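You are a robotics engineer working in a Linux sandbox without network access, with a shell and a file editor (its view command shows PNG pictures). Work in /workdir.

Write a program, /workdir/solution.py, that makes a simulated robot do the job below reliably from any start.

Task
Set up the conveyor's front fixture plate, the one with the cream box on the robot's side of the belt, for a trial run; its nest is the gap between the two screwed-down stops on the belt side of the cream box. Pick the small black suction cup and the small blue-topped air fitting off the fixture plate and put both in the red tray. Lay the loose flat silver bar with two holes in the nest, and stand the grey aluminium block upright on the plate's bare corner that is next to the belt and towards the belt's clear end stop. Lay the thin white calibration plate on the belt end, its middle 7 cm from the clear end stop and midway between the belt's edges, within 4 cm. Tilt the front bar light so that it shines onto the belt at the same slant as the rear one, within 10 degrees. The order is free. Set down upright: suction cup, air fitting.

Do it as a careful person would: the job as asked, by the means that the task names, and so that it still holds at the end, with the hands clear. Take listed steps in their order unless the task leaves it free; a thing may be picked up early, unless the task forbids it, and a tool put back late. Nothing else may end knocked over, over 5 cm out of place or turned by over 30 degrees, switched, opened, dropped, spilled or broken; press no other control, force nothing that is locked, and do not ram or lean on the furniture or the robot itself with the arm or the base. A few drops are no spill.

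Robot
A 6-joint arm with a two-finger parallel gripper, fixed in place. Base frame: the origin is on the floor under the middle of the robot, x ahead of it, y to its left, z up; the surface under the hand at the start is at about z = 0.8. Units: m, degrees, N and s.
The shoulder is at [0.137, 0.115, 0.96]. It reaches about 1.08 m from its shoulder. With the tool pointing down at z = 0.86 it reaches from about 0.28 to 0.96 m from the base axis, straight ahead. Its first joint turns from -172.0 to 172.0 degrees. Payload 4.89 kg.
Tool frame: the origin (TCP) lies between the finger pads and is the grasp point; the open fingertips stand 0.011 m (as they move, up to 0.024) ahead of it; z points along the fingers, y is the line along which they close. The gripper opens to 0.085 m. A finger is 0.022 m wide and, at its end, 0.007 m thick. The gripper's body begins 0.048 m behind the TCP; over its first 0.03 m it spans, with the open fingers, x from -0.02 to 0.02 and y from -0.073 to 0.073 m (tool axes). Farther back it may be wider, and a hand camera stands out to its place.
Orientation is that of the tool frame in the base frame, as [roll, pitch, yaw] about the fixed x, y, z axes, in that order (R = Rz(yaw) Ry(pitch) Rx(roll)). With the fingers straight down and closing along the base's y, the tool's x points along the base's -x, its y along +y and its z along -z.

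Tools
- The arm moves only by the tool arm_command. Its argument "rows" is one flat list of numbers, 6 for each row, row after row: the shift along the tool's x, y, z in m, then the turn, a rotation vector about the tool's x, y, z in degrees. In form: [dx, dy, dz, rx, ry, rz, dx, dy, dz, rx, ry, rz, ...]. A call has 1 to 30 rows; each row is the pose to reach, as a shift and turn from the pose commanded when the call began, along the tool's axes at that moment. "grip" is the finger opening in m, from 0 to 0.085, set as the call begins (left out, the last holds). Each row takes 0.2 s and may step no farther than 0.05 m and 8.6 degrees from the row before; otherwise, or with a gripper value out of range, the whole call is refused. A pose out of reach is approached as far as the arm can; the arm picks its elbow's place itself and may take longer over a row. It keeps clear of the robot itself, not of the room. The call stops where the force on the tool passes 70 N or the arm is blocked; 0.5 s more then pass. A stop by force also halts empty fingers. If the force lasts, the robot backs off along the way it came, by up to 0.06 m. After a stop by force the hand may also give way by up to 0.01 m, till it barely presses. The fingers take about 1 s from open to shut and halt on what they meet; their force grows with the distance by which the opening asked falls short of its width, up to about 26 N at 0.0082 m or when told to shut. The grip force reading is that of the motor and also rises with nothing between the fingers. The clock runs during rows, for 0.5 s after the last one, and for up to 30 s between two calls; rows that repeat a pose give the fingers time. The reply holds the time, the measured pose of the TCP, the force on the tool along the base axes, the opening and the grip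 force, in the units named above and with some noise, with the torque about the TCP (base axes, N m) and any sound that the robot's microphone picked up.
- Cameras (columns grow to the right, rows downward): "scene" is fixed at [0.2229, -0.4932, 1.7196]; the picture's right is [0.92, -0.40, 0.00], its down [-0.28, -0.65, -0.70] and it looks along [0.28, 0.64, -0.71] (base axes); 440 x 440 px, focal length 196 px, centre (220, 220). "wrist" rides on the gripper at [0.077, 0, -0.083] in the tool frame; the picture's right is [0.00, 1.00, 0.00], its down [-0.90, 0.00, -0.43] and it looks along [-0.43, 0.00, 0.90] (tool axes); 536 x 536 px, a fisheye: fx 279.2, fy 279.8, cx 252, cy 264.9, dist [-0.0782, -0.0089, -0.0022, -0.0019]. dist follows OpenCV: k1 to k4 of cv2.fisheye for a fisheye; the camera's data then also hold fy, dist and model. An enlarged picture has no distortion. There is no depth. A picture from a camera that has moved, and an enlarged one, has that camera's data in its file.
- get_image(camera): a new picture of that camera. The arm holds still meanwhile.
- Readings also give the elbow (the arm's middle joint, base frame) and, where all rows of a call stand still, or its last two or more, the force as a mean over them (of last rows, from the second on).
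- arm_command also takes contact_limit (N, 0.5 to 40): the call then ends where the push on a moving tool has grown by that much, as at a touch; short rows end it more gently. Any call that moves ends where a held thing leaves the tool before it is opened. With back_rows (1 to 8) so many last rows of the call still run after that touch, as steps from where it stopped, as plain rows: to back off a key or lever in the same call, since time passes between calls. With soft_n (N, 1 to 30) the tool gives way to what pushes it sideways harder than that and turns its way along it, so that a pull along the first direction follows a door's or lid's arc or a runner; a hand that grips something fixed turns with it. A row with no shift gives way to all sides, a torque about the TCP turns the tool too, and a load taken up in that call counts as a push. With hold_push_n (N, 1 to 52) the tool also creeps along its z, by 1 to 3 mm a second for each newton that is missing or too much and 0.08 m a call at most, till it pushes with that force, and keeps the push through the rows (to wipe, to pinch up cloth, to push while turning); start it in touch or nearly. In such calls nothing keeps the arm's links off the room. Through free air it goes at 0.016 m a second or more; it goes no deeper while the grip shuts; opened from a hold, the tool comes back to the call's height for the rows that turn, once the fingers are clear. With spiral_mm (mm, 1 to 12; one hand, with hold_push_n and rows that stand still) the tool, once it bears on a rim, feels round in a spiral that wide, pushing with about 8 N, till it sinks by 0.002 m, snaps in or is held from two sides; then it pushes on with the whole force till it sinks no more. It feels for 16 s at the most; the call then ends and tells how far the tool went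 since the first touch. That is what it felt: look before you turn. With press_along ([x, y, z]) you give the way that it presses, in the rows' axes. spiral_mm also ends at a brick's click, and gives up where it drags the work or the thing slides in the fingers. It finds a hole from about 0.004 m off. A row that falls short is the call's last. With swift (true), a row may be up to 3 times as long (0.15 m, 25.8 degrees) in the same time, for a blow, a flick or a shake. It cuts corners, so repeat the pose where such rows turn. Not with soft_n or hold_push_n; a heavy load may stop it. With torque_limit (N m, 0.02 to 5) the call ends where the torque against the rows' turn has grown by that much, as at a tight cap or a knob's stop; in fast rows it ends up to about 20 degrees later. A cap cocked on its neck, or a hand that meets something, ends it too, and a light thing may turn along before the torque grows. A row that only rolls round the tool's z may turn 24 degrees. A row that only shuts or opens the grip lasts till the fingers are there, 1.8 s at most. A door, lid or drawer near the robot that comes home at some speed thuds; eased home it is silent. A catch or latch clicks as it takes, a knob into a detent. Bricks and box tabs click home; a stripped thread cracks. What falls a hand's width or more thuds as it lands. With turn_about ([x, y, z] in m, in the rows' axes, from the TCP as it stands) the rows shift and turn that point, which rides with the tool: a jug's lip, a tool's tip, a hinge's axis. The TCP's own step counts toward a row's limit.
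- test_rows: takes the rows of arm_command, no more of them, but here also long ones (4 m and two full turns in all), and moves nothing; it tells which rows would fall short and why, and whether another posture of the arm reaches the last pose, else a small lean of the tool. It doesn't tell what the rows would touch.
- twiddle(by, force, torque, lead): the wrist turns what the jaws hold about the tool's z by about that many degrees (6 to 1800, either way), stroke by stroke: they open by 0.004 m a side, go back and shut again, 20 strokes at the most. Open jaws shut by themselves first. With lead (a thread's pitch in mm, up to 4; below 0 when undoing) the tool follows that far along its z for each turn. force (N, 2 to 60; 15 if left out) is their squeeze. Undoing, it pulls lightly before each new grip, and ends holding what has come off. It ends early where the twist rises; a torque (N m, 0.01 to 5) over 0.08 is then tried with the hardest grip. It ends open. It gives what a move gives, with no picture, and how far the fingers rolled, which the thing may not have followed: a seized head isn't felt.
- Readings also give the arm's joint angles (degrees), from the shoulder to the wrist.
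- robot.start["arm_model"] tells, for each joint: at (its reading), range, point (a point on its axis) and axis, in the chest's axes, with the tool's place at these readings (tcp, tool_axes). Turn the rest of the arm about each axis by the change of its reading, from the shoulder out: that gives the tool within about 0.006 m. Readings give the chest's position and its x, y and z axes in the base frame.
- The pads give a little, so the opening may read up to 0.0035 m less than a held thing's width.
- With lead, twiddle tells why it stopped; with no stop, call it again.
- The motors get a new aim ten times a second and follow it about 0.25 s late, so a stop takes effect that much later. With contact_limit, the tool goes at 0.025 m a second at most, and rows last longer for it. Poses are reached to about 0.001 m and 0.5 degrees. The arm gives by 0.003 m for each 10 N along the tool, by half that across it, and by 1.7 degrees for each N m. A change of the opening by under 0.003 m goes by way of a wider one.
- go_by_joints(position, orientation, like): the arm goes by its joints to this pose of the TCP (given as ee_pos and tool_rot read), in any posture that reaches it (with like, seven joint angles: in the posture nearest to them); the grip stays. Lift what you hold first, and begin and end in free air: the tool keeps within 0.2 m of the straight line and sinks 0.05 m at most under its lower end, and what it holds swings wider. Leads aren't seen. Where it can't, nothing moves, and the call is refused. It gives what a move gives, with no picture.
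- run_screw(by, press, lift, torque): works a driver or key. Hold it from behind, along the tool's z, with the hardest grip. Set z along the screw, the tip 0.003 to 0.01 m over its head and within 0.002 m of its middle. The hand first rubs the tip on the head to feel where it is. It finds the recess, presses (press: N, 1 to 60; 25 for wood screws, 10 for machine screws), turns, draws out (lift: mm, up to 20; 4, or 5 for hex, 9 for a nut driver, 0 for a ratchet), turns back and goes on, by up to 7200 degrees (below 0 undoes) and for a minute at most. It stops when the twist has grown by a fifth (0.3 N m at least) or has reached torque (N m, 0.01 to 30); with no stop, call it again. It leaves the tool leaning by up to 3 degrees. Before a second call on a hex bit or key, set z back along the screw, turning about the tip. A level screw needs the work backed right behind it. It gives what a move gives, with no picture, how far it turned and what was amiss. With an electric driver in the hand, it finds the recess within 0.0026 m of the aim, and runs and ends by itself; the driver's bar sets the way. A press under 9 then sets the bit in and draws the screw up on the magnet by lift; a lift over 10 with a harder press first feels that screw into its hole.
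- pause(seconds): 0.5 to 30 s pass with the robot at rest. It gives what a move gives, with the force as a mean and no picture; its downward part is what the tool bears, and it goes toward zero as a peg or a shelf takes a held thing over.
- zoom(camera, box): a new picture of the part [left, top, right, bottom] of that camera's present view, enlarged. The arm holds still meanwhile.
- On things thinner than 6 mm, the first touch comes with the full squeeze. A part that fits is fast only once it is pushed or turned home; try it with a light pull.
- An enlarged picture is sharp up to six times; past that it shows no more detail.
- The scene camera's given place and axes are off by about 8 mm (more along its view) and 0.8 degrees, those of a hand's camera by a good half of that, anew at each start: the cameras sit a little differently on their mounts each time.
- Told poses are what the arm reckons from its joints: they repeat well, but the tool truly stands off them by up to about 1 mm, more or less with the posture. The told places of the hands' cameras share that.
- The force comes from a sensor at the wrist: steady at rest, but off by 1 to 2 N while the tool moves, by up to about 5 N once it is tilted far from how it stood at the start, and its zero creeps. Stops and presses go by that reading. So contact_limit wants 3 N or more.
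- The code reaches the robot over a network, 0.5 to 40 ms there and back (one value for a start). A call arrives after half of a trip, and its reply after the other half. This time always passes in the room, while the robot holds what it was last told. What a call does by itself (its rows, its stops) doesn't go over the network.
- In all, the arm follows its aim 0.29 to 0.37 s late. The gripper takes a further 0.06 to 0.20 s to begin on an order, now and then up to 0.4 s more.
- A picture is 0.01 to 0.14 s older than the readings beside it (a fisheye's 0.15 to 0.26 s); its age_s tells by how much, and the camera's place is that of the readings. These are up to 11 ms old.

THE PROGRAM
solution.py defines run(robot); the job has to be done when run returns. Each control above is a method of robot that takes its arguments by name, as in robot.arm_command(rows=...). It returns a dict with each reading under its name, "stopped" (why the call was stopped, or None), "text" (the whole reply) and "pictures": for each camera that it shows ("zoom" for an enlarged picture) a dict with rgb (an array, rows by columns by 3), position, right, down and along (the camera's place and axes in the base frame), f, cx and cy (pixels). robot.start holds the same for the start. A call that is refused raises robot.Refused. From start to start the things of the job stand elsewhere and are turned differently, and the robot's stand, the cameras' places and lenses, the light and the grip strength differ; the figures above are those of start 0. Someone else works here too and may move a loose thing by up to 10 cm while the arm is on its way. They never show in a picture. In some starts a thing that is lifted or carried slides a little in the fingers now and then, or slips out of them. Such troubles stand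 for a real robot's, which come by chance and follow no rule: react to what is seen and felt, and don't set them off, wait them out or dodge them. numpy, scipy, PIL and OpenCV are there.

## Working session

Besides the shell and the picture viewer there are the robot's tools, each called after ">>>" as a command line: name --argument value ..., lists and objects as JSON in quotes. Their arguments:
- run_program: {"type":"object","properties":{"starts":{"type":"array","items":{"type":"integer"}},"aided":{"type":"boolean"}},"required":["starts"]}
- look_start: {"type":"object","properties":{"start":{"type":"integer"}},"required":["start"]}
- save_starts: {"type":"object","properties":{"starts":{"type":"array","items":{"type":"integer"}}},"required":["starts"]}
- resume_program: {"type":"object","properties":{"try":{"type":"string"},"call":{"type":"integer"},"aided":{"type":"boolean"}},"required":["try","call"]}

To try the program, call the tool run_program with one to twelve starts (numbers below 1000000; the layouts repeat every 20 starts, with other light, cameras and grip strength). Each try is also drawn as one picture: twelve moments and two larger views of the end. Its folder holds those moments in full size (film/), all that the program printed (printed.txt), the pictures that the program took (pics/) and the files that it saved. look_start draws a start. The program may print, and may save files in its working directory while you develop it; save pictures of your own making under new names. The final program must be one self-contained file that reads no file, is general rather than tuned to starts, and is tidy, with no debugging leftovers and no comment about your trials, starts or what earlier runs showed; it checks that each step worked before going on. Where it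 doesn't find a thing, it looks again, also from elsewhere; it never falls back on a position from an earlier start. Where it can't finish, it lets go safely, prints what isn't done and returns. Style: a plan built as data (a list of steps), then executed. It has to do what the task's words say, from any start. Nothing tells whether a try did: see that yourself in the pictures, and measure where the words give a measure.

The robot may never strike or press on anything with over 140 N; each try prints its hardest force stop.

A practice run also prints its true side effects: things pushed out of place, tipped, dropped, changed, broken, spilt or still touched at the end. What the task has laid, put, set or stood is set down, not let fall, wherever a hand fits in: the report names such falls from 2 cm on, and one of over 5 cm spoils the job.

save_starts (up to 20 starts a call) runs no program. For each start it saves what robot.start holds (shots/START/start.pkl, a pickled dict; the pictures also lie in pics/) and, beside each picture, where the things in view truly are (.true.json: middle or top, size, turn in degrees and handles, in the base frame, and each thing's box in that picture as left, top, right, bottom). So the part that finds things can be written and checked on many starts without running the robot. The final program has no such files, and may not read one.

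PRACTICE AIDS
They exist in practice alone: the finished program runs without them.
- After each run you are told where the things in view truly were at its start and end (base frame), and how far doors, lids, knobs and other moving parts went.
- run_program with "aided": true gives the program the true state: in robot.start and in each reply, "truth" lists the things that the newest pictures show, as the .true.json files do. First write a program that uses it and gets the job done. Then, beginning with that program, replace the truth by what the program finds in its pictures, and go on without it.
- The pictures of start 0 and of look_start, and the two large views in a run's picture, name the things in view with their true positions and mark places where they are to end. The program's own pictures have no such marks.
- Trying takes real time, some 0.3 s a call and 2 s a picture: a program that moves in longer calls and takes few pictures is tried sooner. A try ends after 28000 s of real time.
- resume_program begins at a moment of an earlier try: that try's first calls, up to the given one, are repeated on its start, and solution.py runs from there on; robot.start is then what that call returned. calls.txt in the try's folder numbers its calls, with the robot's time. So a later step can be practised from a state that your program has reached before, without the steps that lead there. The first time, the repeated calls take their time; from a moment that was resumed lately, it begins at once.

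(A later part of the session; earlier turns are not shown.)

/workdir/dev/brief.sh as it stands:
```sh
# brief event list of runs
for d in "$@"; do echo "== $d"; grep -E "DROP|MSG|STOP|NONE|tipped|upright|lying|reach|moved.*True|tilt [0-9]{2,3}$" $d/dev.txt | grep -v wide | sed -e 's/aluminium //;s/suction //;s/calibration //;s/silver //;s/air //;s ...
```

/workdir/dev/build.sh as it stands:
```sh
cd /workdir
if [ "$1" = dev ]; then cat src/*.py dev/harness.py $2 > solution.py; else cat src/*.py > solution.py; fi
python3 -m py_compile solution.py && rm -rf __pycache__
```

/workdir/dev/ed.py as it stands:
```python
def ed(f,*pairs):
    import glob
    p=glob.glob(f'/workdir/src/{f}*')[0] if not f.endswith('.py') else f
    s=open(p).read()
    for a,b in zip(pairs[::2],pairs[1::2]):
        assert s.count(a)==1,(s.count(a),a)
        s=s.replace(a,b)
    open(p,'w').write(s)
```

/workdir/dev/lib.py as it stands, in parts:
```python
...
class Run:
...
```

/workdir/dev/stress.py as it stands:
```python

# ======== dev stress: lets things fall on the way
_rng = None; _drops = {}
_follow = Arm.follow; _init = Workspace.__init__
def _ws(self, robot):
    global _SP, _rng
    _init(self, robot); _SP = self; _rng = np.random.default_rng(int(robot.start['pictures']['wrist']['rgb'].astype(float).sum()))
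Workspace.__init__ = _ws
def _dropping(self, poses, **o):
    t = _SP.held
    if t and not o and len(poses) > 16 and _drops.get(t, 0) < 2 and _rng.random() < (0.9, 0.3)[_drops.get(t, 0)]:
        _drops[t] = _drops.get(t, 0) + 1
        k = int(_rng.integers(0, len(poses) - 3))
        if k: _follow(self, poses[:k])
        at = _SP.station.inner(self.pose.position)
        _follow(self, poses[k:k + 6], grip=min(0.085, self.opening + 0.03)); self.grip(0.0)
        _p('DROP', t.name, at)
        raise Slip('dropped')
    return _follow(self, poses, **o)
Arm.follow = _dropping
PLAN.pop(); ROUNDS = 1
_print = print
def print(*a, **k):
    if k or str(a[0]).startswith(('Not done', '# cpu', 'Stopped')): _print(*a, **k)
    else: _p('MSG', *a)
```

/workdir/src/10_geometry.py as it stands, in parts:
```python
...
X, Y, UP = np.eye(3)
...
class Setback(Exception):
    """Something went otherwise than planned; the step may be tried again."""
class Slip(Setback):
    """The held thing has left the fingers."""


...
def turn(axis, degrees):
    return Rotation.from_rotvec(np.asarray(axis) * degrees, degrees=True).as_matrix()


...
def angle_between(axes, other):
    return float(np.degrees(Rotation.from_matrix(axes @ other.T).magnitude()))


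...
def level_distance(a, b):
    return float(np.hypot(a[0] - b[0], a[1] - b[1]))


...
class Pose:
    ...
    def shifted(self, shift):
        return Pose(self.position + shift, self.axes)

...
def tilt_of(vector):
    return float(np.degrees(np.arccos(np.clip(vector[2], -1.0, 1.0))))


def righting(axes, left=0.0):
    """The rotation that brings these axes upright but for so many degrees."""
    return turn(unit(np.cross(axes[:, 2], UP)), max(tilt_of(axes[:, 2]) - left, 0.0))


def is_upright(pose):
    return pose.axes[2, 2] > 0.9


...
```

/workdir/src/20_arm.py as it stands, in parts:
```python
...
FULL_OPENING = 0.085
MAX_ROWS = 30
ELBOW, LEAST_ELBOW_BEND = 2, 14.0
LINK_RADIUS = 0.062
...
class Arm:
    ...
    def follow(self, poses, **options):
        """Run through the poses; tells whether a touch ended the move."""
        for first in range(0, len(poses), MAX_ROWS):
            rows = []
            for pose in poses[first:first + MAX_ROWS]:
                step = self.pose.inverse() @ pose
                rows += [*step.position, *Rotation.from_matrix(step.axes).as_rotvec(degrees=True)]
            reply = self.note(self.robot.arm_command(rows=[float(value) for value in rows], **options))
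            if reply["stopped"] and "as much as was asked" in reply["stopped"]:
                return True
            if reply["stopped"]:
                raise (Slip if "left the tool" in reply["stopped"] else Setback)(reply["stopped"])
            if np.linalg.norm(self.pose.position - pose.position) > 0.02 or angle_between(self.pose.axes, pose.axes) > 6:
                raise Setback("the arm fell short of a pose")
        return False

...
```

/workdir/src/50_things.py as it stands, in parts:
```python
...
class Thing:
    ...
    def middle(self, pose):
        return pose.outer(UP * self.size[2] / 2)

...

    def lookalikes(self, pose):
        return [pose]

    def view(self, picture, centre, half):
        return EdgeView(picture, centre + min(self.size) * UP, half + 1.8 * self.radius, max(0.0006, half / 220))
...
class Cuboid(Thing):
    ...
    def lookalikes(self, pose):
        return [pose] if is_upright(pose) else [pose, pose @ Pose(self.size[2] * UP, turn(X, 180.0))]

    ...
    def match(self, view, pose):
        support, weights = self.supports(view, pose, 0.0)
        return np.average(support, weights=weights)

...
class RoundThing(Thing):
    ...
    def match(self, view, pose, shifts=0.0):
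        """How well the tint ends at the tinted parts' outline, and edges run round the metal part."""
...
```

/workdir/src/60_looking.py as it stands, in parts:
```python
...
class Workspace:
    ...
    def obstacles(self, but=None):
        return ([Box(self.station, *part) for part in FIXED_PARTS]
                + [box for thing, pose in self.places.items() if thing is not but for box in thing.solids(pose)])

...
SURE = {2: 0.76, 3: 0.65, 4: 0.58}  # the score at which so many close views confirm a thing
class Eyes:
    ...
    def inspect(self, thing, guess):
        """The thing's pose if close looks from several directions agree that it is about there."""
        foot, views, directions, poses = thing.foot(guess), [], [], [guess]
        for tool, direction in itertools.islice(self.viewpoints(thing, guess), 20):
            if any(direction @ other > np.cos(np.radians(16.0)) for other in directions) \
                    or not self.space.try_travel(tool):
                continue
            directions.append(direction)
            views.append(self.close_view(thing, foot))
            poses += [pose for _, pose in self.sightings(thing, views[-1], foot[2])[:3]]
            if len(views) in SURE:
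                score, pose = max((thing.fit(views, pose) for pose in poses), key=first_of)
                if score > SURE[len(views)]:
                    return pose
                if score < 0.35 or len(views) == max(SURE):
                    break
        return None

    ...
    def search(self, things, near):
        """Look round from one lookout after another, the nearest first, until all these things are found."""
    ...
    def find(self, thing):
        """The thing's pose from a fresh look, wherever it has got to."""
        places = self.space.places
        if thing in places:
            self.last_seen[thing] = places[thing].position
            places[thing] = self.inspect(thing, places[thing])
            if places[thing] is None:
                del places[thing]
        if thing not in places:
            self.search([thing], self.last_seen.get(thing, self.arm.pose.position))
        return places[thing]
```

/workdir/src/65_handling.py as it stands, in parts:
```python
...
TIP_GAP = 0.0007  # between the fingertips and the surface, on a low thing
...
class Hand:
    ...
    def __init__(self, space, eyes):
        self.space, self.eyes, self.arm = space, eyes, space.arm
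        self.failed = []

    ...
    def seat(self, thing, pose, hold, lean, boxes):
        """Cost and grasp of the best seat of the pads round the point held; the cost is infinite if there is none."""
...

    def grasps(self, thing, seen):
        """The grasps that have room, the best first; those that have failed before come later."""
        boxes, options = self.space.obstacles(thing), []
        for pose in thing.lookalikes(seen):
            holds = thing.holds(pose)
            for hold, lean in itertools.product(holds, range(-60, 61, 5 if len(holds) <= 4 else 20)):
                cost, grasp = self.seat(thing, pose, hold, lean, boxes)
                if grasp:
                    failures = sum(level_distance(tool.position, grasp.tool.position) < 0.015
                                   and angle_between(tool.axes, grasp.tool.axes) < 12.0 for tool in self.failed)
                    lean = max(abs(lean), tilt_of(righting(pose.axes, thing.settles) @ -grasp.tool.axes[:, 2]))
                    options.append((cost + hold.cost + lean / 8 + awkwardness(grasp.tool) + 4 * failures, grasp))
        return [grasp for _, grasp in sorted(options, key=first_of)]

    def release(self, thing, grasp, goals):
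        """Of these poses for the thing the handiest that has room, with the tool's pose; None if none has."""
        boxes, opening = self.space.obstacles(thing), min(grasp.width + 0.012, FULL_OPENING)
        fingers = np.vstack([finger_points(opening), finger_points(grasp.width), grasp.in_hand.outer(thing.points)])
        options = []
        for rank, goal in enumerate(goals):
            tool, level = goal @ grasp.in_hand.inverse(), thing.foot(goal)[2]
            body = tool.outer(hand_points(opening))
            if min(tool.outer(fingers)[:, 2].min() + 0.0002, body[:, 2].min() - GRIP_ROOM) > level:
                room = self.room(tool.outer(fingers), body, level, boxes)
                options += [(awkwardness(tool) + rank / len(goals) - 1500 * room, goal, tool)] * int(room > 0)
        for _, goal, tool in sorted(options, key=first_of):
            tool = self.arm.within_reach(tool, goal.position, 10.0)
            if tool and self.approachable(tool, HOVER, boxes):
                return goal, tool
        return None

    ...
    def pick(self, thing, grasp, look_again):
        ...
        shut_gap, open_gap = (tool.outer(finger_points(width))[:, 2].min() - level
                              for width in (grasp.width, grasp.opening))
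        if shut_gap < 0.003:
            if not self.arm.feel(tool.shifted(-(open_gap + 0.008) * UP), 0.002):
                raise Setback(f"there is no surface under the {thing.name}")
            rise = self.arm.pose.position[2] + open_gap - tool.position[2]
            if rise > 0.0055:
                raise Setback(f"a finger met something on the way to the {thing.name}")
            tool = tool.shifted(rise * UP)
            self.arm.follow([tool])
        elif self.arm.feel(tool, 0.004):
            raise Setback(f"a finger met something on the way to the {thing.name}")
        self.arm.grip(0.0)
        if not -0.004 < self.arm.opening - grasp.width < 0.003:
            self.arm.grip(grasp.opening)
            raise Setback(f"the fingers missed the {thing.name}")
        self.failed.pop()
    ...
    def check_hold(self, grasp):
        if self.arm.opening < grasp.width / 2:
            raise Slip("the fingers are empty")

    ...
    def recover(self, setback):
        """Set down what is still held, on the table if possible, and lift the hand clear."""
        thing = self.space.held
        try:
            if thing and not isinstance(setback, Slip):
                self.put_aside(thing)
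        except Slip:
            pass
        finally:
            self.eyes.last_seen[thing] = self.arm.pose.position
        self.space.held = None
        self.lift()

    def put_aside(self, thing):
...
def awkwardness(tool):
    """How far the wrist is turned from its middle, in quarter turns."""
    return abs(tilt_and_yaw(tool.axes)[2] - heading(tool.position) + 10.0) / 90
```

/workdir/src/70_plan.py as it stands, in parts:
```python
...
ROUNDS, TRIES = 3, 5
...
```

View /workdir/v/a.png

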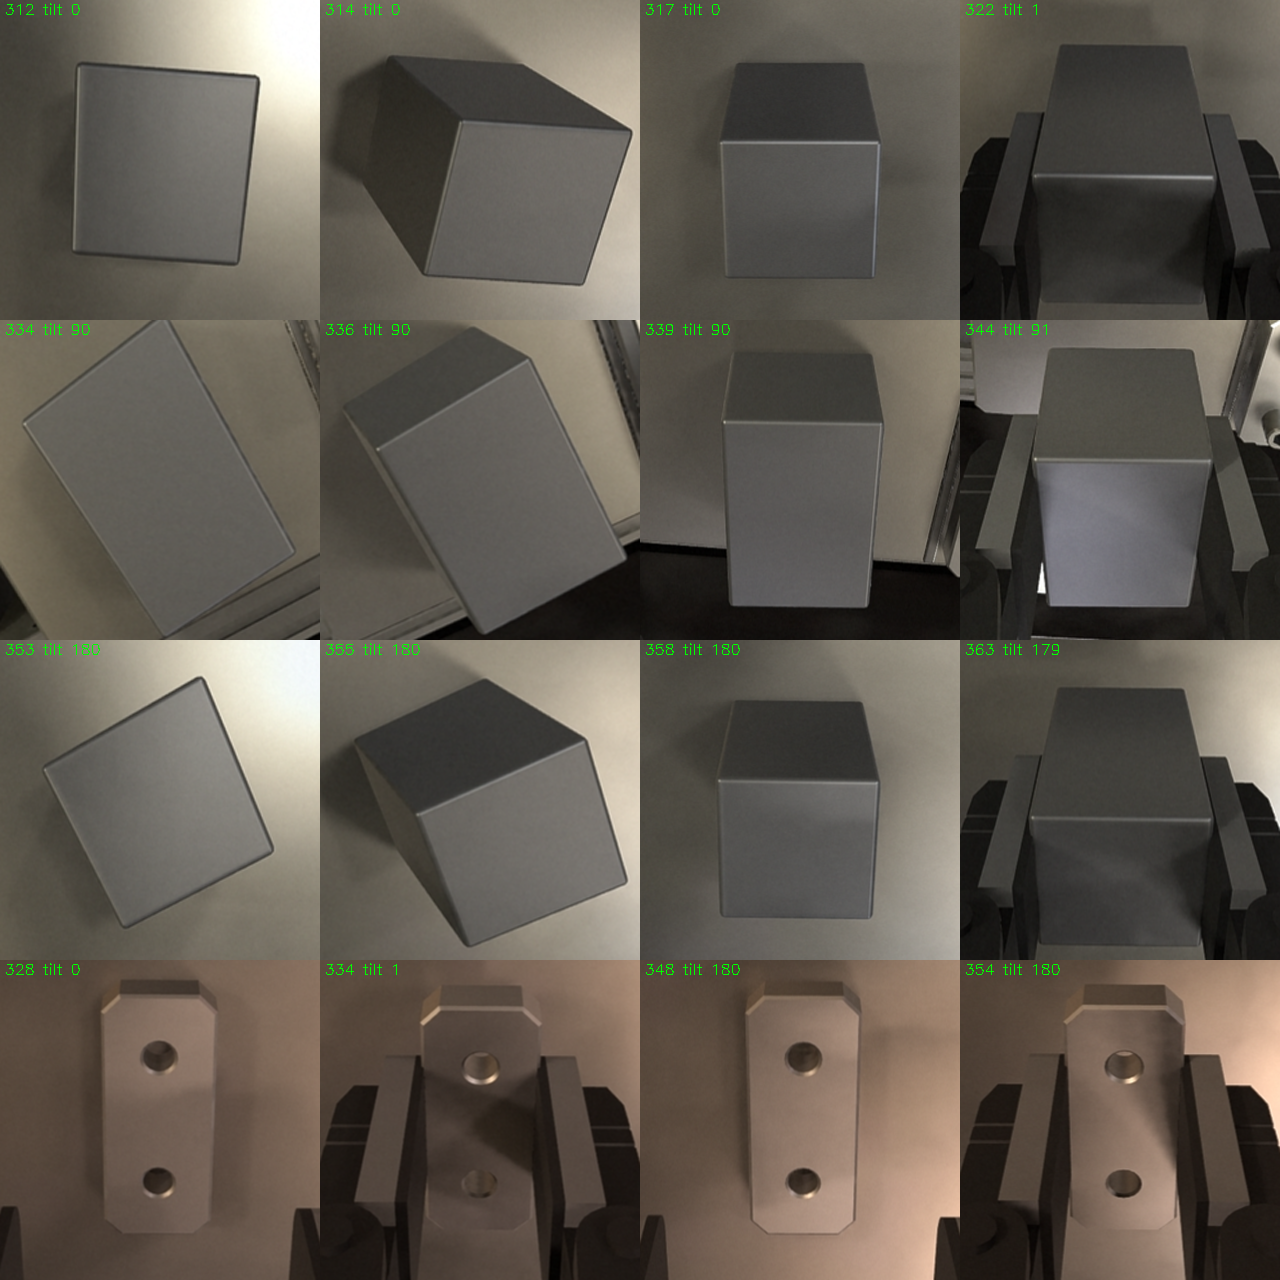

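```bash
cd /workdir && awk '($1>=368 && $1<=430) || ($1>=140 && $1<=172)' runs/013_start54/dev.txt | cut -c1-140; awk '($1>=70 && $1<=100)' runs/013_start54/dev.txt | cut -c1-140
```

```text
140 inspect red tray [1.0] [0.3312 0.0954 0.7999] up yaw 168 err [-0.8 -1.6] tilt 0
142 wide suction cup 0.8 [0.44] err [-12.9   4.4] tilt 0
147 inspect suction cup [0.85] [ 0.4499 -0.1306  0.7999] up yaw -2 err [-1.1  0.4] tilt 0
147 grasp suction cup [ 0.4499 -0.1306  0.835 ] [  0.  -0. -30.] 0.0238 final
150 moved suction cup False [0.93]
153 grip 0.0 17.2 [0.2, 0.0, -0.1]
154 MSG To stand the suction cup in the red tray: the fingers missed the suction cup.
159 inspect red tray [1.0] [0.3314 0.0955 0.7999] up yaw 168 err [-0.6 -1.5] tilt 0
163 inspect suction cup [-0.18] NONE at [ 0.4499 -0.1306  0.7999] up yaw -2 err [-21.1  69.4] tilt 0
165 wide suction cup 0.8 [0.72, 0.61] err [-1.1  1.2] tilt 0
170 inspect suction cup [0.88] [ 0.4704 -0.2006  0.7999] up yaw -5 err [-0.6 -0.6] tilt 0
170 grasp suction cup [ 0.4704 -0.2006  0.835 ] [  0.  -0. -30.] 0.0238 final
373 inspect calibration plate [0.89] [ 0.2737 -0.2999  0.7999] up yaw 90 err [-1.3  0.1] tilt 0
373 grasp calibration plate [ 0.2737 -0.2999  0.8171] [  0.  -0. -90.] 0.085 final
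376 moved calibration plate False [0.94]
378 touch left [ 0.5 -0.1  7.9] [0.3, 0.0, 0.9]
380 grip 0.0012 7.2 [-1.4, 3.7, 29.6]
381 MSG To lay the calibration plate on the belt end: the fingers missed the calibration plate.
386 inspect calibration plate [0.93] [ 0.2798 -0.3021  0.7999] up yaw 90 err [ 4.8 -2.1] tilt 0
386 grasp calibration plate [ 0.2798 -0.3021  0.8171] [ 0. -0. 90.] 0.085 final
390 touch left [ 0.2 -0.4  8. ] [0.4, 0.1, 0.8]
392 grip 0.07 20.6 [-0.2, 0.5, -0.2]
394 inhand calibration plate 0.07 off [-2.  5. 34.] tilt 0 planned 0
397 grip 0.0 17.5 [-0.2, 0.4, -0.5]
397 DROP calibration plate [-0.4401 -0.1574 -0.167 ]
397 MSG To lay the calibration plate on the belt end: dropped.
400 wide calibration plate 0.8 [0.97] err [-0.6 -0. ] tilt 0
405 inspect calibration plate [0.95] [ 0.2989 -0.2981  0.7999] up yaw 69 err [-1.1 -0.1] tilt 0
405 grasp calibration plate [ 0.2989 -0.2981  0.8171] [   0.   -0. -111.] 0.085 final
408 moved calibration plate False [0.86]
410 touch left [ 0.7 -0.6  8. ] [0.2, 0.9, 0.7]
412 grip 0.0064 7.3 [-2.6, 5.9, 30.4]
413 MSG To lay the calibration plate on the belt end: the fingers missed the calibration plate.
418 inspect calibration plate [0.94] [ 0.3052 -0.3015  0.7999] up yaw 69 err [-0.8 -0.5] tilt 0
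418 grasp calibration plate [ 0.3052 -0.3015  0.8171] [ 0. -0. 69.] 0.085 final
422 touch left [0.  0.1 8. ] [0.0, 0.8, 0.5]
424 grip 0.07 20.6 [0.3, 0.6, -0.6]
426 inhand calibration plate 0.07 off [-0.3  0.  -0.2] tilt 0 planned 0
430 inhand calibration plate 0.07 off [-0.6 -0.3  0.2] tilt 6 planned 6
430 release [ 0.8841 -0.2957  1.0169] [ 0.883  -0.2953  1.0341] [ -1.  -4. -90.]
70 grip 0.0 17.1 [0.2, 0.1, 0.0]
70 DROP suction cup [-0.0952  0.038   0.1028]
70 MSG To stand the suction cup in the red tray: dropped.
75 inspect red tray [1.0] [0.3315 0.0956 0.7999] up yaw 169 err [-0.5 -1.4] tilt 0
77 wide suction cup 0.8 [] []
79 wide suction cup 0.8 [] []
81 wide suction cup 0.8 [] []
83 wide suction cup 0.8 [] []
85 wide suction cup 0.8 [] []
87 wide suction cup 1.05 [] []
87 wide suction cup 1.09 [] []
87 wide suction cup 1.017 [] []
89 wide suction cup 0.8 [] []
91 wide suction cup 1.05 [] []
91 wide suction cup 1.09 [0.54] err [1.7 3.5] tilt 104
92 wide suction cup 1.017 [0.4] err [ 130.6 -113.7] tilt 104
99 inspect suction cup [0.71, 0.76] [ 0.6645 -0.0934  1.0904] tipped -44 yaw 136 err [-0.5  0.6] tilt 104
99 grasp suction cup [ 0.6735 -0.1021  1.1172] [ 10.  11. 136.] 0.0238 upright
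```

```bash
cd /workdir && cat > /tmp/a.py <<'E'
exec(open('dev/lib.py').read())
import glob
for d in sorted(glob.glob('runs/01[123]*')):
    r=Run(d)
    for i,l in enumerate(r.log):
        if l[0]=='arm_command' and l[1].get('grip')==0 and r.log[i-1][2].get('opening',0)>0.08 and 'pick' in l[3]:
            print(d[5:],i,*[(r.log[j][2]['ee_pos'][2],r.log[j][2]['tool_rot'][:2],r.log[j][2]['opening'],r.log[j][2]['force'][2]) for j in (i-2,i-1,i)])
    del r
E
python3 /tmp/a.py
```

```text
011_start40 154 (0.8103, [-180.0, 0.0], 0.0852, 1.7) (0.8164, [179.9, 0.1], 0.0852, 0.4) (0.8166, [179.8, -0.1], 0.0699, 0.0)
012_start22 193 (0.8115, [179.9, 0.0], 0.0848, 1.7) (0.8175, [179.9, 0.0], 0.0848, -0.3) (0.8178, [179.9, 0.0], 0.07, 0.2)
012_start41 168 (0.8108, [-179.8, 0.2], 0.0848, 2.0) (0.817, [-180.0, -0.5], 0.0848, -0.6) (0.8171, [-180.0, -0.5], 0.07, 0.0)
012_start44 163 (0.8107, [-179.9, 0.0], 0.0853, 0.6) (0.8169, [-179.8, -0.1], 0.0853, -0.6) (0.8171, [-179.9, 0.0], 0.07, -0.1)
012_start48 180 (0.8116, [-180.0, -0.2], 0.0853, 0.4) (0.8176, [-179.9, 0.3], 0.0853, -1.1) (0.8178, [-179.9, 0.3], 0.07, -0.1)
013_start45 277 (0.8111, [179.7, 0.0], 0.0852, 1.0) (0.817, [-179.6, -0.3], 0.0852, -0.1) (0.8175, [-179.6, -0.3], 0.0701, 0.2)
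013_start45 297 (0.8108, [180.0, 0.0], 0.0852, 0.7) (0.8166, [179.9, 0.1], 0.0852, 0.0) (0.8168, [-179.7, 0.2], 0.0701, 0.0)
013_start46 410 (0.8109, [-179.9, -0.1], 0.0853, 0.6) (0.8165, [179.4, 0.1], 0.0853, 0.3) (0.8167, [179.4, 0.1], 0.07, 0.5)
013_start46 430 (0.811, [180.0, 0.3], 0.0853, 1.4) (0.817, [-179.7, -0.2], 0.0848, 0.5) (0.8172, [-180.0, -0.3], 0.07, -0.2)
013_start47 247 (0.8106, [180.0, 0.1], 0.0852, 1.5) (0.8167, [-179.9, 0.2], 0.0852, -0.2) (0.8169, [-179.9, 0.1], 0.07, 0.1)
013_start47 267 (0.8109, [180.0, 0.0], 0.0848, 0.7) (0.8167, [-180.0, 0.0], 0.0848, -0.2) (0.817, [-180.0, 0.0], 0.07, -0.2)
013_start54 380 (0.811, [-180.0, 0.1], 0.0852, 0.9) (0.8173, [-179.9, -0.2], 0.0852, -0.4) (0.8279, [180.0, 0.0], 0.0012, 29.6)
013_start54 392 (0.8111, [180.0, 0.1], 0.0852, 0.8) (0.8172, [180.0, 0.1], 0.0848, -0.7) (0.8174, [-179.9, 0.1], 0.07, -0.2)
013_start54 412 (0.8111, [-180.0, -0.1], 0.0848, 0.7) (0.8173, [179.7, 0.3], 0.0848, -0.8) (0.8281, [179.9, 0.2], 0.0064, 30.4)
013_start54 424 (0.8111, [180.0, 0.1], 0.0852, 0.5) (0.8167, [179.9, 0.1], 0.0852, -0.6) (0.8172, [-179.9, -0.1], 0.07, -0.6)
```

```bash
cd /workdir && cat > /tmp/e.py <<'E'
exec(open('/workdir/dev/ed.py').read())
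ed('10','''    """The held thing has left the fingers."""
''','''    def __init__(self, where):
        super().__init__("it slipped out of the fingers")
        self.where = where
''')
ed('20','''            if reply["stopped"] and "as much as was asked" in reply["stopped"]:
                return True
            if reply["stopped"]:
                raise (Slip if "left the tool" in reply["stopped"] else Setback)(reply["stopped"])
''','''            stopped = reply["stopped"] or ""
            if "as much as was asked" in stopped:
                return True
            if "left the tool" in stopped:
                reached = np.argmin([np.linalg.norm(passed.position - self.pose.position) for passed in poses])
                raise Slip(poses[max(reached - ROWS_TO_STOP, 0)].position)
            if stopped:
                raise Setback(stopped)
''','MAX_ROWS = 30\n','MAX_ROWS, ROWS_TO_STOP = 30, 4\n')
ed('60','''                if score > SURE[len(views)]:
                    return pose
''','''                if score > SURE[len(views)]:
                    return pose
''',
'''            self.last_seen[thing] = places[thing].position
            places[thing] = self.inspect(thing, places[thing])
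            if places[thing] is None:
                del places[thing]
        if thing not in places:
            self.search([thing], self.last_seen.get(thing, self.arm.pose.position))
        return places[thing]
''','''            self.last_seen[thing] = places[thing].position
            places[thing] = self.inspect(thing, places[thing])
            if places[thing] is None:
                del places[thing]
        near = self.last_seen.get(thing, self.arm.pose.position)
        if thing not in places:
            self.search([thing], near)
        places[thing] = thing.fallen_from(places[thing], near)
        return places[thing]
''')
ed('50','''    def lookalikes(self, pose):
        return [pose]

    def view''','''    def fallen_from(self, pose, point):
        """Of the poses that look like this one, that with the foot towards the point where it last stood."""
        return pose

    def view''',
'''    def lookalikes(self, pose):
        return [pose] if is_upright(pose) else [pose, pose @ Pose(self.size[2] * UP, turn(X, 180.0))]
''','''    def fallen_from(self, pose, point):
        if is_upright(pose) or (self.middle(pose) - point) @ pose.axes[:, 2] > 0:
            return pose
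        return pose @ Pose(self.size[2] * UP, turn(X, 180.0))
''')
s=open('/workdir/src/65_handling.py').read()
a=s.index('    def grasps(self'); b=s.index('    def release(self')
s=s[:a]+'''    def grasps(self, thing, pose):
        """The grasps that have room, the best first; those that have failed before come later."""
        boxes, holds, options = self.space.obstacles(thing), thing.holds(pose), []
        for hold, lean in itertools.product(holds, range(-60, 61, 5 if len(holds) <= 4 else 20)):
            cost, grasp = self.seat(thing, pose, hold, lean, boxes)
            if grasp:
                failures = sum(level_distance(tool.position, grasp.tool.position) < 0.015
                               and angle_between(tool.axes, grasp.tool.axes) < 12.0 for tool in self.failed)
                most_lean = max(abs(lean), tilt_of(righting(pose.axes, thing.settles) @ -grasp.tool.axes[:, 2]))
                options.append((cost + hold.cost + most_lean / 8 + awkwardness(grasp.tool) + 4 * failures, grasp))
        return [grasp for _, grasp in sorted(options, key=first_of)]

'''+s[b:]
open('/workdir/src/65_handling.py','w').write(s)
ed('65','tool = tool.shifted(rise * UP)','tool = tool.shifted((rise - 1.5 * TIP_GAP) * UP)',
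'raise Slip("the fingers are empty")','raise Slip(self.arm.pose.position)',
'''        try:
            if thing and not isinstance(setback, Slip):
                self.put_aside(thing)
        except Slip:
            pass
        finally:
            self.eyes.last_seen[thing] = self.arm.pose.position
        self.space.held = None
''','''        if thing and isinstance(setback, Slip):
            self.eyes.last_seen[thing] = setback.where
        elif thing:
            with suppress(Slip):
                self.put_aside(thing)
            self.eyes.last_seen[thing] = self.arm.pose.position
        self.space.held = None
''')
ed('/workdir/dev/stress.py',"< 2 and _rng.random() < (0.9, 0.3)","< 3 and _rng.random() < (1, 0.9, 0.7)","raise Slip('dropped')","raise Slip(poses[min(k + 1, len(poses) - 1)].position)","ROUNDS = 1","ROUNDS = 1; TRIES = 8")
E
python3 /tmp/e.py; sh dev/build.sh dev dev/stress.py; sed -i 's/| grep -v wide/| grep -v -E "wide|slipped out"/' dev/brief.sh; rm -rf runs/012_start45/pics runs/012_start54/pics; df -h /workdir | tail -1
```

```text
/dev/vda        252G  4.4G   77G   6% /
```

>>> run_program --starts '[49,50,51,52,53,55]' --aided true

```text
start 49: the program ran to its end; ended at 1107 s after 620 calls; force stops 0; side effects: sucker tipped; block tipped; station block tipped; sucker was dropped, not set down; spare suction cup was let fall 6 cm into its place; picture: runs/014_start49/film.png
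truly, at the start (base frame, m): reject tray top [0.436, 0.254, 0.802], turned 85.0 degrees; push-in air fitting middle [0.687, -0.13, 1.06], turned 61.0 degrees; aluminium sample block middle [0.423, 0.065, 0.823], turned 112.0 degrees; front fixture plate corner top [0.73, -0.162, 1.05], turned -90.0 degrees; front bar light middle [0.806, 0.357, 1.113], turned to 5.0 degrees (shut 0.0, open 75.0); spare stop block middle [0.393, -0.128, 0.804], turned 53.0 degrees; front fixture nest top [0.74, -0.042, 1.052], turned -90.0 degrees; dotted calibration plate middle [0.275, -0.2, 0.802], turned -90.0 degrees; belt end top [0.886, -0.205, 1.017], turned -90.0 degrees
truly, at the end (base frame, m): 
truly, parts that move: front bar light turns from 0 (shut) to 75 (open) degrees: 5 at the start, 5 to 5 on the way, 5 at the end; front fixture plate slides from 0 (shut) to 932 (open) mm: 0 at the start, 0 to 0 on the way, 0 at the end; front drag chain bend slides from 0 (shut) to 468 (open) mm: 0 at the start, 0 to 0 on the way, 0 at the end; rear board pusher slides from 0 (shut) to 92 (open) mm: 0 at the start, 0 to 0 on the way, 0 at the end; rear fixture plate slides from 0 (shut) to 932 (open) mm: 0 at the start, 0 to 0 on the way, 0 at the end; rear drag chain bend slides from 0 (shut) to 468 (open) mm: 0 at the start, 0 to 0 on the way, 0 at the end; main switch turns from 0 (shut) to 90 (open) degrees: 90 at the start, 90 to 90 on the way, 90 at the end; belt start button slides from 0 (shut) to 3 (open) mm: -0 at the start, -0 to -0 on the way, -0 at the end
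Not done: stand the suction cup in the red tray.
# cpu 102.6 pictures 251

start 50: the program ran to its end; ended at 861 s after 500 calls; force stops 0; side effects: station block tipped; target was dropped, not set down; sucker was dropped, not set down; station block was dropped, not set down; fitting was dropped, not set down; dotted calibration plate was let fall 10 cm into its place; picture: runs/014_start50/film.png
truly, at the start (base frame, m): reject tray top [0.404, 0.375, 0.802], turned -49.0 degrees; aluminium sample block middle [0.436, -0.044, 0.823], turned -76.0 degrees; front fixture plate corner top [0.73, -0.212, 1.05], turned -90.0 degrees; front bar light middle [0.806, 0.307, 1.113], turned to 5.0 degrees (shut 0.0, open 75.0); spare stop block middle [0.444, -0.159, 0.804], turned -179.0 degrees; front fixture nest top [0.74, -0.092, 1.052], turned -90.0 degrees; dotted calibration plate middle [0.359, -0.232, 0.802], turned -180.0 degrees; belt end top [0.886, -0.255, 1.017], turned -90.0 degrees
truly, at the end (base frame, m): spare suction cup middle [0.385, 0.397, 0.816], turned -46.0 degrees; reject tray top [0.404, 0.375, 0.802], turned -49.0 degrees; aluminium sample block middle [0.736, -0.215, 1.073], turned 90.0 degrees; front fixture plate corner top [0.73, -0.212, 1.05], turned -90.0 degrees; front bar light middle [0.806, 0.307, 1.113], turned to 5.0 degrees (shut 0.0, open 75.0); front fixture nest top [0.74, -0.092, 1.052], turned -90.0 degrees; dotted calibration plate middle [0.812, -0.24, 1.019], turned 90.0 degrees; belt end top [0.886, -0.255, 1.017], turned -90.0 degrees
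truly, parts that move: front bar light turns from 0 (shut) to 75 (open) degrees: 5 at the start, 5 to 5 on the way, 5 at the end; front fixture plate slides from 0 (shut) to 932 (open) mm: 0 at the start, 0 to 0 on the way, 0 at the end; front drag chain bend slides from 0 (shut) to 468 (open) mm: 0 at the start, 0 to 0 on the way, 0 at the end; rear board pusher slides from 0 (shut) to 92 (open) mm: 0 at the start, 0 to 0 on the way, 0 at the end; rear fixture plate slides from 0 (shut) to 932 (open) mm: 0 at the start, 0 to 0 on the way, 0 at the end; rear drag chain bend slides from 0 (shut) to 468 (open) mm: 0 at the start, 0 to 0 on the way, 0 at the end; main switch turns from 0 (shut) to 90 (open) degrees: 90 at the start, 90 to 90 on the way, 90 at the end; belt start button slides from 0 (shut) to 3 (open) mm: -0 at the start, -0 to -0 on the way, -0 at the end
Not done: lay the calibration plate on the belt end.
# cpu 77.2 pictures 191

start 51: the program ran to its end; ended at 952 s after 569 calls; force stops 0; side effects: block tipped; station block tipped; target was dropped, not set down; block was dropped, not set down; spare stop block was let fall 20 cm into its place; dotted calibration plate was let fall 29 cm into its place; picture: runs/014_start51/film.png
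truly, at the start (base frame, m): reject tray top [0.369, 0.313, 0.802], turned 81.0 degrees; push-in air fitting middle [0.717, -0.219, 1.06], turned -95.0 degrees; aluminium sample block middle [0.338, -0.073, 0.823], turned -143.0 degrees; front fixture plate corner top [0.73, -0.212, 1.05], turned -90.0 degrees; front bar light middle [0.806, 0.307, 1.113], turned to 5.0 degrees (shut 0.0, open 75.0); spare stop block middle [0.407, -0.218, 0.804], turned -158.0 degrees; front fixture nest top [0.74, -0.092, 1.052], turned -90.0 degrees; dotted calibration plate middle [0.275, -0.25, 0.802], turned -90.0 degrees; belt end top [0.886, -0.255, 1.017], turned -90.0 degrees
truly, at the end (base frame, m): 
truly, parts that move: front bar light turns from 0 (shut) to 75 (open) degrees: 5 at the start, 5 to 5 on the way, 5 at the end; front fixture plate slides from 0 (shut) to 932 (open) mm: 0 at the start, 0 to 0 on the way, 0 at the end; front drag chain bend slides from 0 (shut) to 468 (open) mm: 0 at the start, 0 to 0 on the way, 0 at the end; rear board pusher slides from 0 (shut) to 92 (open) mm: 0 at the start, 0 to 0 on the way, 0 at the end; rear fixture plate slides from 0 (shut) to 932 (open) mm: 0 at the start, 0 to 0 on the way, 0 at the end; rear drag chain bend slides from 0 (shut) to 468 (open) mm: 0 at the start, 0 to 0 on the way, 0 at the end; rear bar light turns from 0 (shut) to 75 (open) degrees: 42 at the start, 42 to 42 on the way, 42 at the end; main switch turns from 0 (shut) to 90 (open) degrees: 90 at the start, 90 to 90 on the way, 90 at the end
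Not done: lay the silver bar in the nest.
Not done: lay the calibration plate on the belt end.
# cpu 116.9 pictures 249

start 52: the program ran to its end; ended at 861 s after 487 calls; force stops 0; side effects: sucker was dropped, not set down; target was dropped, not set down; spare suction cup was let fall 3 cm into its place; picture: runs/014_start52/film.png
truly, at the start (base frame, m): reject tray top [0.343, 0.21, 0.802], turned -148.0 degrees; push-in air fitting middle [0.722, -0.142, 1.06], turned 55.0 degrees; aluminium sample block middle [0.341, 0.019, 0.823], turned -168.0 degrees; front fixture plate corner top [0.73, -0.162, 1.05], turned -90.0 degrees; front bar light middle [0.806, 0.357, 1.113], turned to 5.0 degrees (shut 0.0, open 75.0); spare stop block middle [0.371, -0.135, 0.804], turned 33.0 degrees; front fixture nest top [0.74, -0.042, 1.052], turned -90.0 degrees; dotted calibration plate middle [0.274, -0.182, 0.802], turned 91.0 degrees; belt end top [0.886, -0.205, 1.017], turned -90.0 degrees; front fixture plate middle [0.69, -0.051, 1.0], slid to 0.0 (shut 0.0, open 0.932)
truly, at the end (base frame, m): spare suction cup middle [0.365, -0.17, 0.812], turned 170.0 degrees; reject tray top [0.343, 0.21, 0.802], turned -148.0 degrees; push-in air fitting middle [0.369, 0.225, 0.814], turned 135.0 degrees; aluminium sample block middle [0.735, -0.165, 1.073], turned 180.0 degrees; front fixture plate corner top [0.73, -0.162, 1.05], turned -90.0 degrees; front bar light middle [0.806, 0.357, 1.113], turned to 5.0 degrees (shut 0.0, open 75.0); front fixture nest top [0.74, -0.042, 1.052], turned -90.0 degrees; dotted calibration plate middle [0.885, -0.197, 1.019], turned 90.0 degrees; belt end top [0.886, -0.205, 1.017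], turned -90.0 degrees; front fixture plate middle [0.69, -0.051, 1.0], slid to 0.0 (shut 0.0, open 0.932)
truly, parts that move: front bar light turns from 0 (shut) to 75 (open) degrees: 5 at the start, 5 to 5 on the way, 5 at the end; front fixture plate slides from 0 (shut) to 932 (open) mm: 0 at the start, 0 to 0 on the way, 0 at the end; front drag chain bend slides from 0 (shut) to 468 (open) mm: 0 at the start, 0 to 0 on the way, 0 at the end; rear board pusher slides from 0 (shut) to 92 (open) mm: 0 at the start, 0 to 0 on the way, 0 at the end; rear fixture plate slides from 0 (shut) to 932 (open) mm: 0 at the start, 0 to 0 on the way, 0 at the end; rear drag chain bend slides from 0 (shut) to 468 (open) mm: 0 at the start, 0 to 0 on the way, 0 at the end; main switch turns from 0 (shut) to 90 (open) degrees: 90 at the start, 90 to 90 on the way, 90 at the end; belt start button slides from 0 (shut) to 3 (open) mm: -0 at the start, -0 to -0 on the way, -0 at the end
Not done: stand the suction cup in the red tray.
# cpu 87.6 pictures 196

start 53: the program ran to its end; ended at 726 s after 405 calls; force stops 0; side effects: station block tipped; push-in air fitting was let fall 5 cm into its place; picture: runs/014_start53/film.png
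truly, at the start (base frame, m): reject tray top [0.291, 0.244, 0.802], turned -46.0 degrees; aluminium sample block middle [0.462, -0.082, 0.823], turned 178.0 degrees; front fixture plate corner top [0.73, -0.212, 1.05], turned -90.0 degrees; front bar light middle [0.806, 0.307, 1.113], turned to 5.0 degrees (shut 0.0, open 75.0); spare stop block middle [0.447, -0.199, 0.804], turned -64.0 degrees; dotted calibration plate middle [0.275, -0.25, 0.802], turned -90.0 degrees; belt end top [0.886, -0.255, 1.017], turned -90.0 degrees
truly, at the end (base frame, m): spare suction cup middle [0.312, 0.222, 0.816], turned 129.0 degrees; reject tray top [0.291, 0.244, 0.802], turned -46.0 degrees; push-in air fitting middle [0.268, 0.265, 0.814], turned 40.0 degrees; aluminium sample block middle [0.737, -0.214, 1.073], turned -90.0 degrees; front fixture plate corner top [0.73, -0.212, 1.05], turned -90.0 degrees; front bar light middle [0.806, 0.307, 1.113], turned to 5.0 degrees (shut 0.0, open 75.0); dotted calibration plate middle [0.885, -0.245, 1.019], turned -90.0 degrees; belt end top [0.886, -0.255, 1.017], turned -90.0 degrees
truly, parts that move: front bar light turns from 0 (shut) to 75 (open) degrees: 5 at the start, 5 to 5 on the way, 5 at the end; front fixture plate slides from 0 (shut) to 932 (open) mm: 0 at the start, 0 to 0 on the way, 0 at the end; front drag chain bend slides from 0 (shut) to 468 (open) mm: 0 at the start, 0 to 0 on the way, 0 at the end; rear board pusher slides from 0 (shut) to 92 (open) mm: 0 at the start, 0 to 0 on the way, 0 at the end; rear fixture plate slides from 0 (shut) to 932 (open) mm: 0 at the start, 0 to 0 on the way, 0 at the end; rear drag chain bend slides from 0 (shut) to 468 (open) mm: 0 at the start, 0 to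 0 on the way, 0 at the end; front board pusher slides from 0 (shut) to 92 (open) mm: 0 at the start, 0 to 0 on the way, 0 at the end; main switch turns from 0 (shut) to 90 (open) degrees: 90 at the start, 90 to 90 on the way, 90 at the end
# cpu 63.5 pictures 152

start 55: the program ran to its end; ended at 882 s after 497 calls; force stops 0; side effects: fitting tipped; fitting was dropped, not set down; block was dropped, not set down; sucker was dropped, not set down; picture: runs/014_start55/film.png
truly, at the start (base frame, m): reject tray top [0.4, 0.126, 0.802], turned -14.0 degrees; aluminium sample block middle [0.387, -0.028, 0.823], turned 22.0 degrees; front fixture plate corner top [0.73, -0.162, 1.05], turned -90.0 degrees; front bar light middle [0.806, 0.357, 1.113], turned to 5.0 degrees (shut 0.0, open 75.0); spare stop block middle [0.356, -0.139, 0.804], turned -72.0 degrees; front fixture nest top [0.74, -0.042, 1.052], turned -90.0 degrees; dotted calibration plate middle [0.275, -0.2, 0.802], turned -90.0 degrees; belt end top [0.886, -0.205, 1.017], turned -90.0 degrees
truly, at the end (base frame, m): spare suction cup middle [0.43, 0.117, 0.816], turned -130.0 degrees; reject tray top [0.4, 0.126, 0.802], turned -14.0 degrees; aluminium sample block middle [0.736, -0.165, 1.073], turned 0.0 degrees; front fixture plate corner top [0.73, -0.162, 1.05], turned -90.0 degrees; front bar light middle [0.806, 0.357, 1.113], turned to 5.0 degrees (shut 0.0, open 75.0); front fixture nest top [0.74, -0.042, 1.052], turned -90.0 degrees; dotted calibration plate middle [0.885, -0.197, 1.019], turned -90.0 degrees; belt end top [0.886, -0.205, 1.017], turned -90.0 degrees
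truly, parts that move: front bar light turns from 0 (shut) to 75 (open) degrees: 5 at the start, 5 to 5 on the way, 5 at the end; front fixture plate slides from 0 (shut) to 932 (open) mm: 0 at the start, 0 to 0 on the way, 0 at the end; front drag chain bend slides from 0 (shut) to 468 (open) mm: 0 at the start, 0 to 0 on the way, 0 at the end; rear board pusher slides from 0 (shut) to 92 (open) mm: 0 at the start, 0 to 0 on the way, 0 at the end; rear fixture plate slides from 0 (shut) to 932 (open) mm: 0 at the start, 0 to 0 on the way, 0 at the end; rear drag chain bend slides from 0 (shut) to 468 (open) mm: 0 at the start, 0 to 0 on the way, 0 at the end; front board pusher slides from 0 (shut) to 92 (open) mm: 0 at the start, 0 to 0 on the way, 0 at the end; main switch turns from 0 (shut) to 90 (open) degrees: 90 at the start, 90 to 90 on the way, 90 at the end
Not done: stand the air fitting in the red tray.
# cpu 79.8 pictures 196
```

```bash
cd /workdir; cat > dev/drops.py <<'E'
import pickle,re,sys,numpy as np
np.set_printoptions(precision=3,suppress=True)
N={'suction cup':'spare suction cup','air fitting':'push-in air fitting','silver bar':'spare stop block','aluminium block':'aluminium sample block','calibration plate':'dotted calibration plate'}
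for d in sys.argv[1:]:
    log=pickle.load(open(d+'/log.pkl','rb')); o=pickle.load(open(d+'/cal.pkl','rb'))[0]; print('==',d)
    for l in open(d+'/dev.txt'):
        m=re.match(r'(\d+) DROP ([a-z ]+) \[(.*)\]',l)
        if m:
            i=int(m[1]); T=next(((j,t) for j in range(i+1,len(log)) for t in log[j][2].get('truth',[]) if t['name']==N[m[2]]),None)
            print(i,m[2].split()[1],(np.array(m[3].split(),float)*1000).astype(int),'->',T and (T[0],((T[1]['centre']-o)*1000).astype(int).tolist(),T[1]['tilt']))
        elif ' MSG' in l and 'slipped' not in l or 'STOP' in l: print('  ',re.sub(r'To [a-z ]*: ','',l.strip())[:90])
E
python3 dev/drops.py runs/014*
```

```text
== runs/014_start49
74 cup [ 9 36 70] -> (75, [13, -33, -40], 157)
   134 MSG not to be seen: suction cup.
155 fitting [-287  143 -141] -> (156, [-238, 137, -242], 90)
179 fitting [-244  143 -189] -> (180, [-237, 137, -242], 90)
203 fitting [-256   90 -190] -> (204, [-255, 144, -242], 90)
300 bar [-270    0  -80] -> (301, [-285, -1, -246], 180)
320 bar [-118    0   90] -> (321, [-70, -1, 44], 180)
366 plate [-294 -129 -171] -> None
386 plate [-261 -124   79] -> None
406 plate [-270 -125 -170] -> None
449 block [-286  -38 -146] -> None
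473 block [-297   20 -174] -> None
493 block [-275   -4 -174] -> None
== runs/014_start50
72 cup [-269  -13   92] -> (73, [-271, -13, -238], 0)
95 cup [-358  487 -149] -> (96, [-357, 488, -234], 0)
149 fitting [-270 -154   62] -> (150, [-271, -167, -242], 90)
173 fitting [-299   11 -144] -> (174, [-323, 21, -242], 90)
196 fitting [-302  128 -158] -> (197, [-308, 130, -242], 90)
270 bar [-271  -60 -165] -> (271, [-272, -59, -246], 0)
290 bar [-54 -13  90] -> (291, [-48, -12, 44], 0)
339 plate [-270 -125   71] -> (340, [-267, -121, -248], 0)
359 plate [  50 -145   78] -> (360, [71, -148, -31], 0)
   369 MSG there is no room to take the calibration plate.
   374 MSG there is no room to take the calibration plate.
   379 MSG there is no room to take the calibration plate.
   384 MSG there is no room to take the calibration plate.
   389 MSG there is no room to take the calibration plate.
   394 MSG there is no room to take the calibration plate.
410 block [-214 -121   78] -> (411, [-209, -121, -227], 0)
436 block [-272 -122   52] -> (437, [-339, 11, -227], 180)
== runs/014_start51
72 cup [-352  375 -155] -> (73, [-352, 374, -233], 0)
127 fitting [-376  374 -159] -> (128, [-376, 373, -235], 0)
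178 bar [-280  -22 -165] -> (179, [-276, -10, -245], 0)
200 bar [-270    1  -23] -> (201, [-272, 14, -240], 90)
   320 MSG not to be seen: silver bar.
339 plate [-270 -124   -3] -> (340, [-268, -128, -247], 0)
359 plate [-178 -130   79] -> (360, [-184, -88, -247], 0)
   372 MSG there is no room to take the calibration plate.
   377 MSG there is no room to take the calibration plate.
   382 MSG there is no room to take the calibration plate.
   387 MSG there is no room to take the calibration plate.
   392 MSG there is no room to take the calibration plate.
   397 MSG there is no room to take the calibration plate.
413 block [-299  -91   53] -> (414, [-279, 396, -234], 90)
453 block [-287  308 -171] -> (454, [-280, 303, -234], 90)
491 block [-311   52 -159] -> (492, [-310, 51, -226], 180)
   506 MSG # 506 STOP at [0.4283, -0.0386, 0.8772]
   506 STOP stopped in row 7: the held thing left the tool; the commande [0.4283, -0.0386, 0.
== runs/014_start52
74 cup [-261   46  101] -> (75, [-424, -195, -242], 104)
101 cup [-405 -155 -180] -> (102, [-367, -113, -237], 79)
   115 MSG there is no room to take the suction cup.
   126 MSG there is no room to take the suction cup.
   137 MSG there is no room to take the suction cup.
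   148 MSG there is no room to take the suction cup.
   159 MSG there is no room to take the suction cup.
   170 MSG there is no room to take the suction cup.
190 fitting [-299    5 -162] -> (191, [-302, 15, -241], 90)
268 bar [-4  0 91] -> (269, [1, 0, 4], 0)
   316 MSG # 316 STOP at [0.4697, -0.2252, 1.1007]
   316 STOP stopped in row 24: the held thing left the tool; the command [0.4697, -0.2252, 1.
336 plate [-242 -183   78] -> (337, [-219, -179, -247], 0)
356 plate [-112 -182   79] -> (357, [-108, -295, -247], 0)
424 block [ -61 -123   78] -> (425, [-59, -122, 23], 0)
== runs/014_start53
71 cup [-278  -49   99] -> (72, [-295, -51, -237], 0)
126 fitting [-466  353 -161] -> (127, [-467, 351, -235], 0)
180 bar [ 2  0 86] -> (181, [2, 0, 4], 0)
   198 MSG a finger met something on the way to the silver bar.
239 plate [-465 -158 -172] -> (240, [-465, -158, -247], 0)
259 plate [-413 -148 -167] -> (260, [-403, -148, -247], 0)
302 block [-213 -122   77] -> (303, [-251, -47, -226], 180)
328 block [-252  -46 -159] -> (329, [-305, -62, -234], 90)
== runs/014_start55
70 cup [-245  -35  100] -> (71, [-268, -34, -237], 0)
93 cup [-280   18 -161] -> (94, [-286, 39, -237], 0)
147 fitting [-155 -112   63] -> (148, [-119, -12, -241], 90)
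   159 MSG there is no room to take the air fitting.
   168 MSG there is no room to take the air fitting.
   177 MSG there is no room to take the air fitting.
   186 MSG there is no room to take the air fitting.
   195 MSG there is no room to take the air fitting.
   204 MSG there is no room to take the air fitting.
   213 MSG there is no room to take the air fitting.
230 bar [-270  -29  -81] -> (231, [-267, -31, -245], 0)
252 bar [-268  -30 -166] -> (253, [-268, -32, -245], 0)
274 bar [-119  -13   90] -> (275, [-114, -14, 45], 0)
337 plate [-278 -124 -171] -> (338, [-276, -126, -247], 0)
357 plate [ -13 -142   78] -> (358, [10, -148, 2], 0)
401 block [-274 -117 -147] -> (402, [-272, -118, -226], 0)
421 block [-273 -118 -159] -> (422, [-273, -118, -226], 0)
440 block [-272 -120 -146] -> (441, [-272, -121, -226], 0)
```

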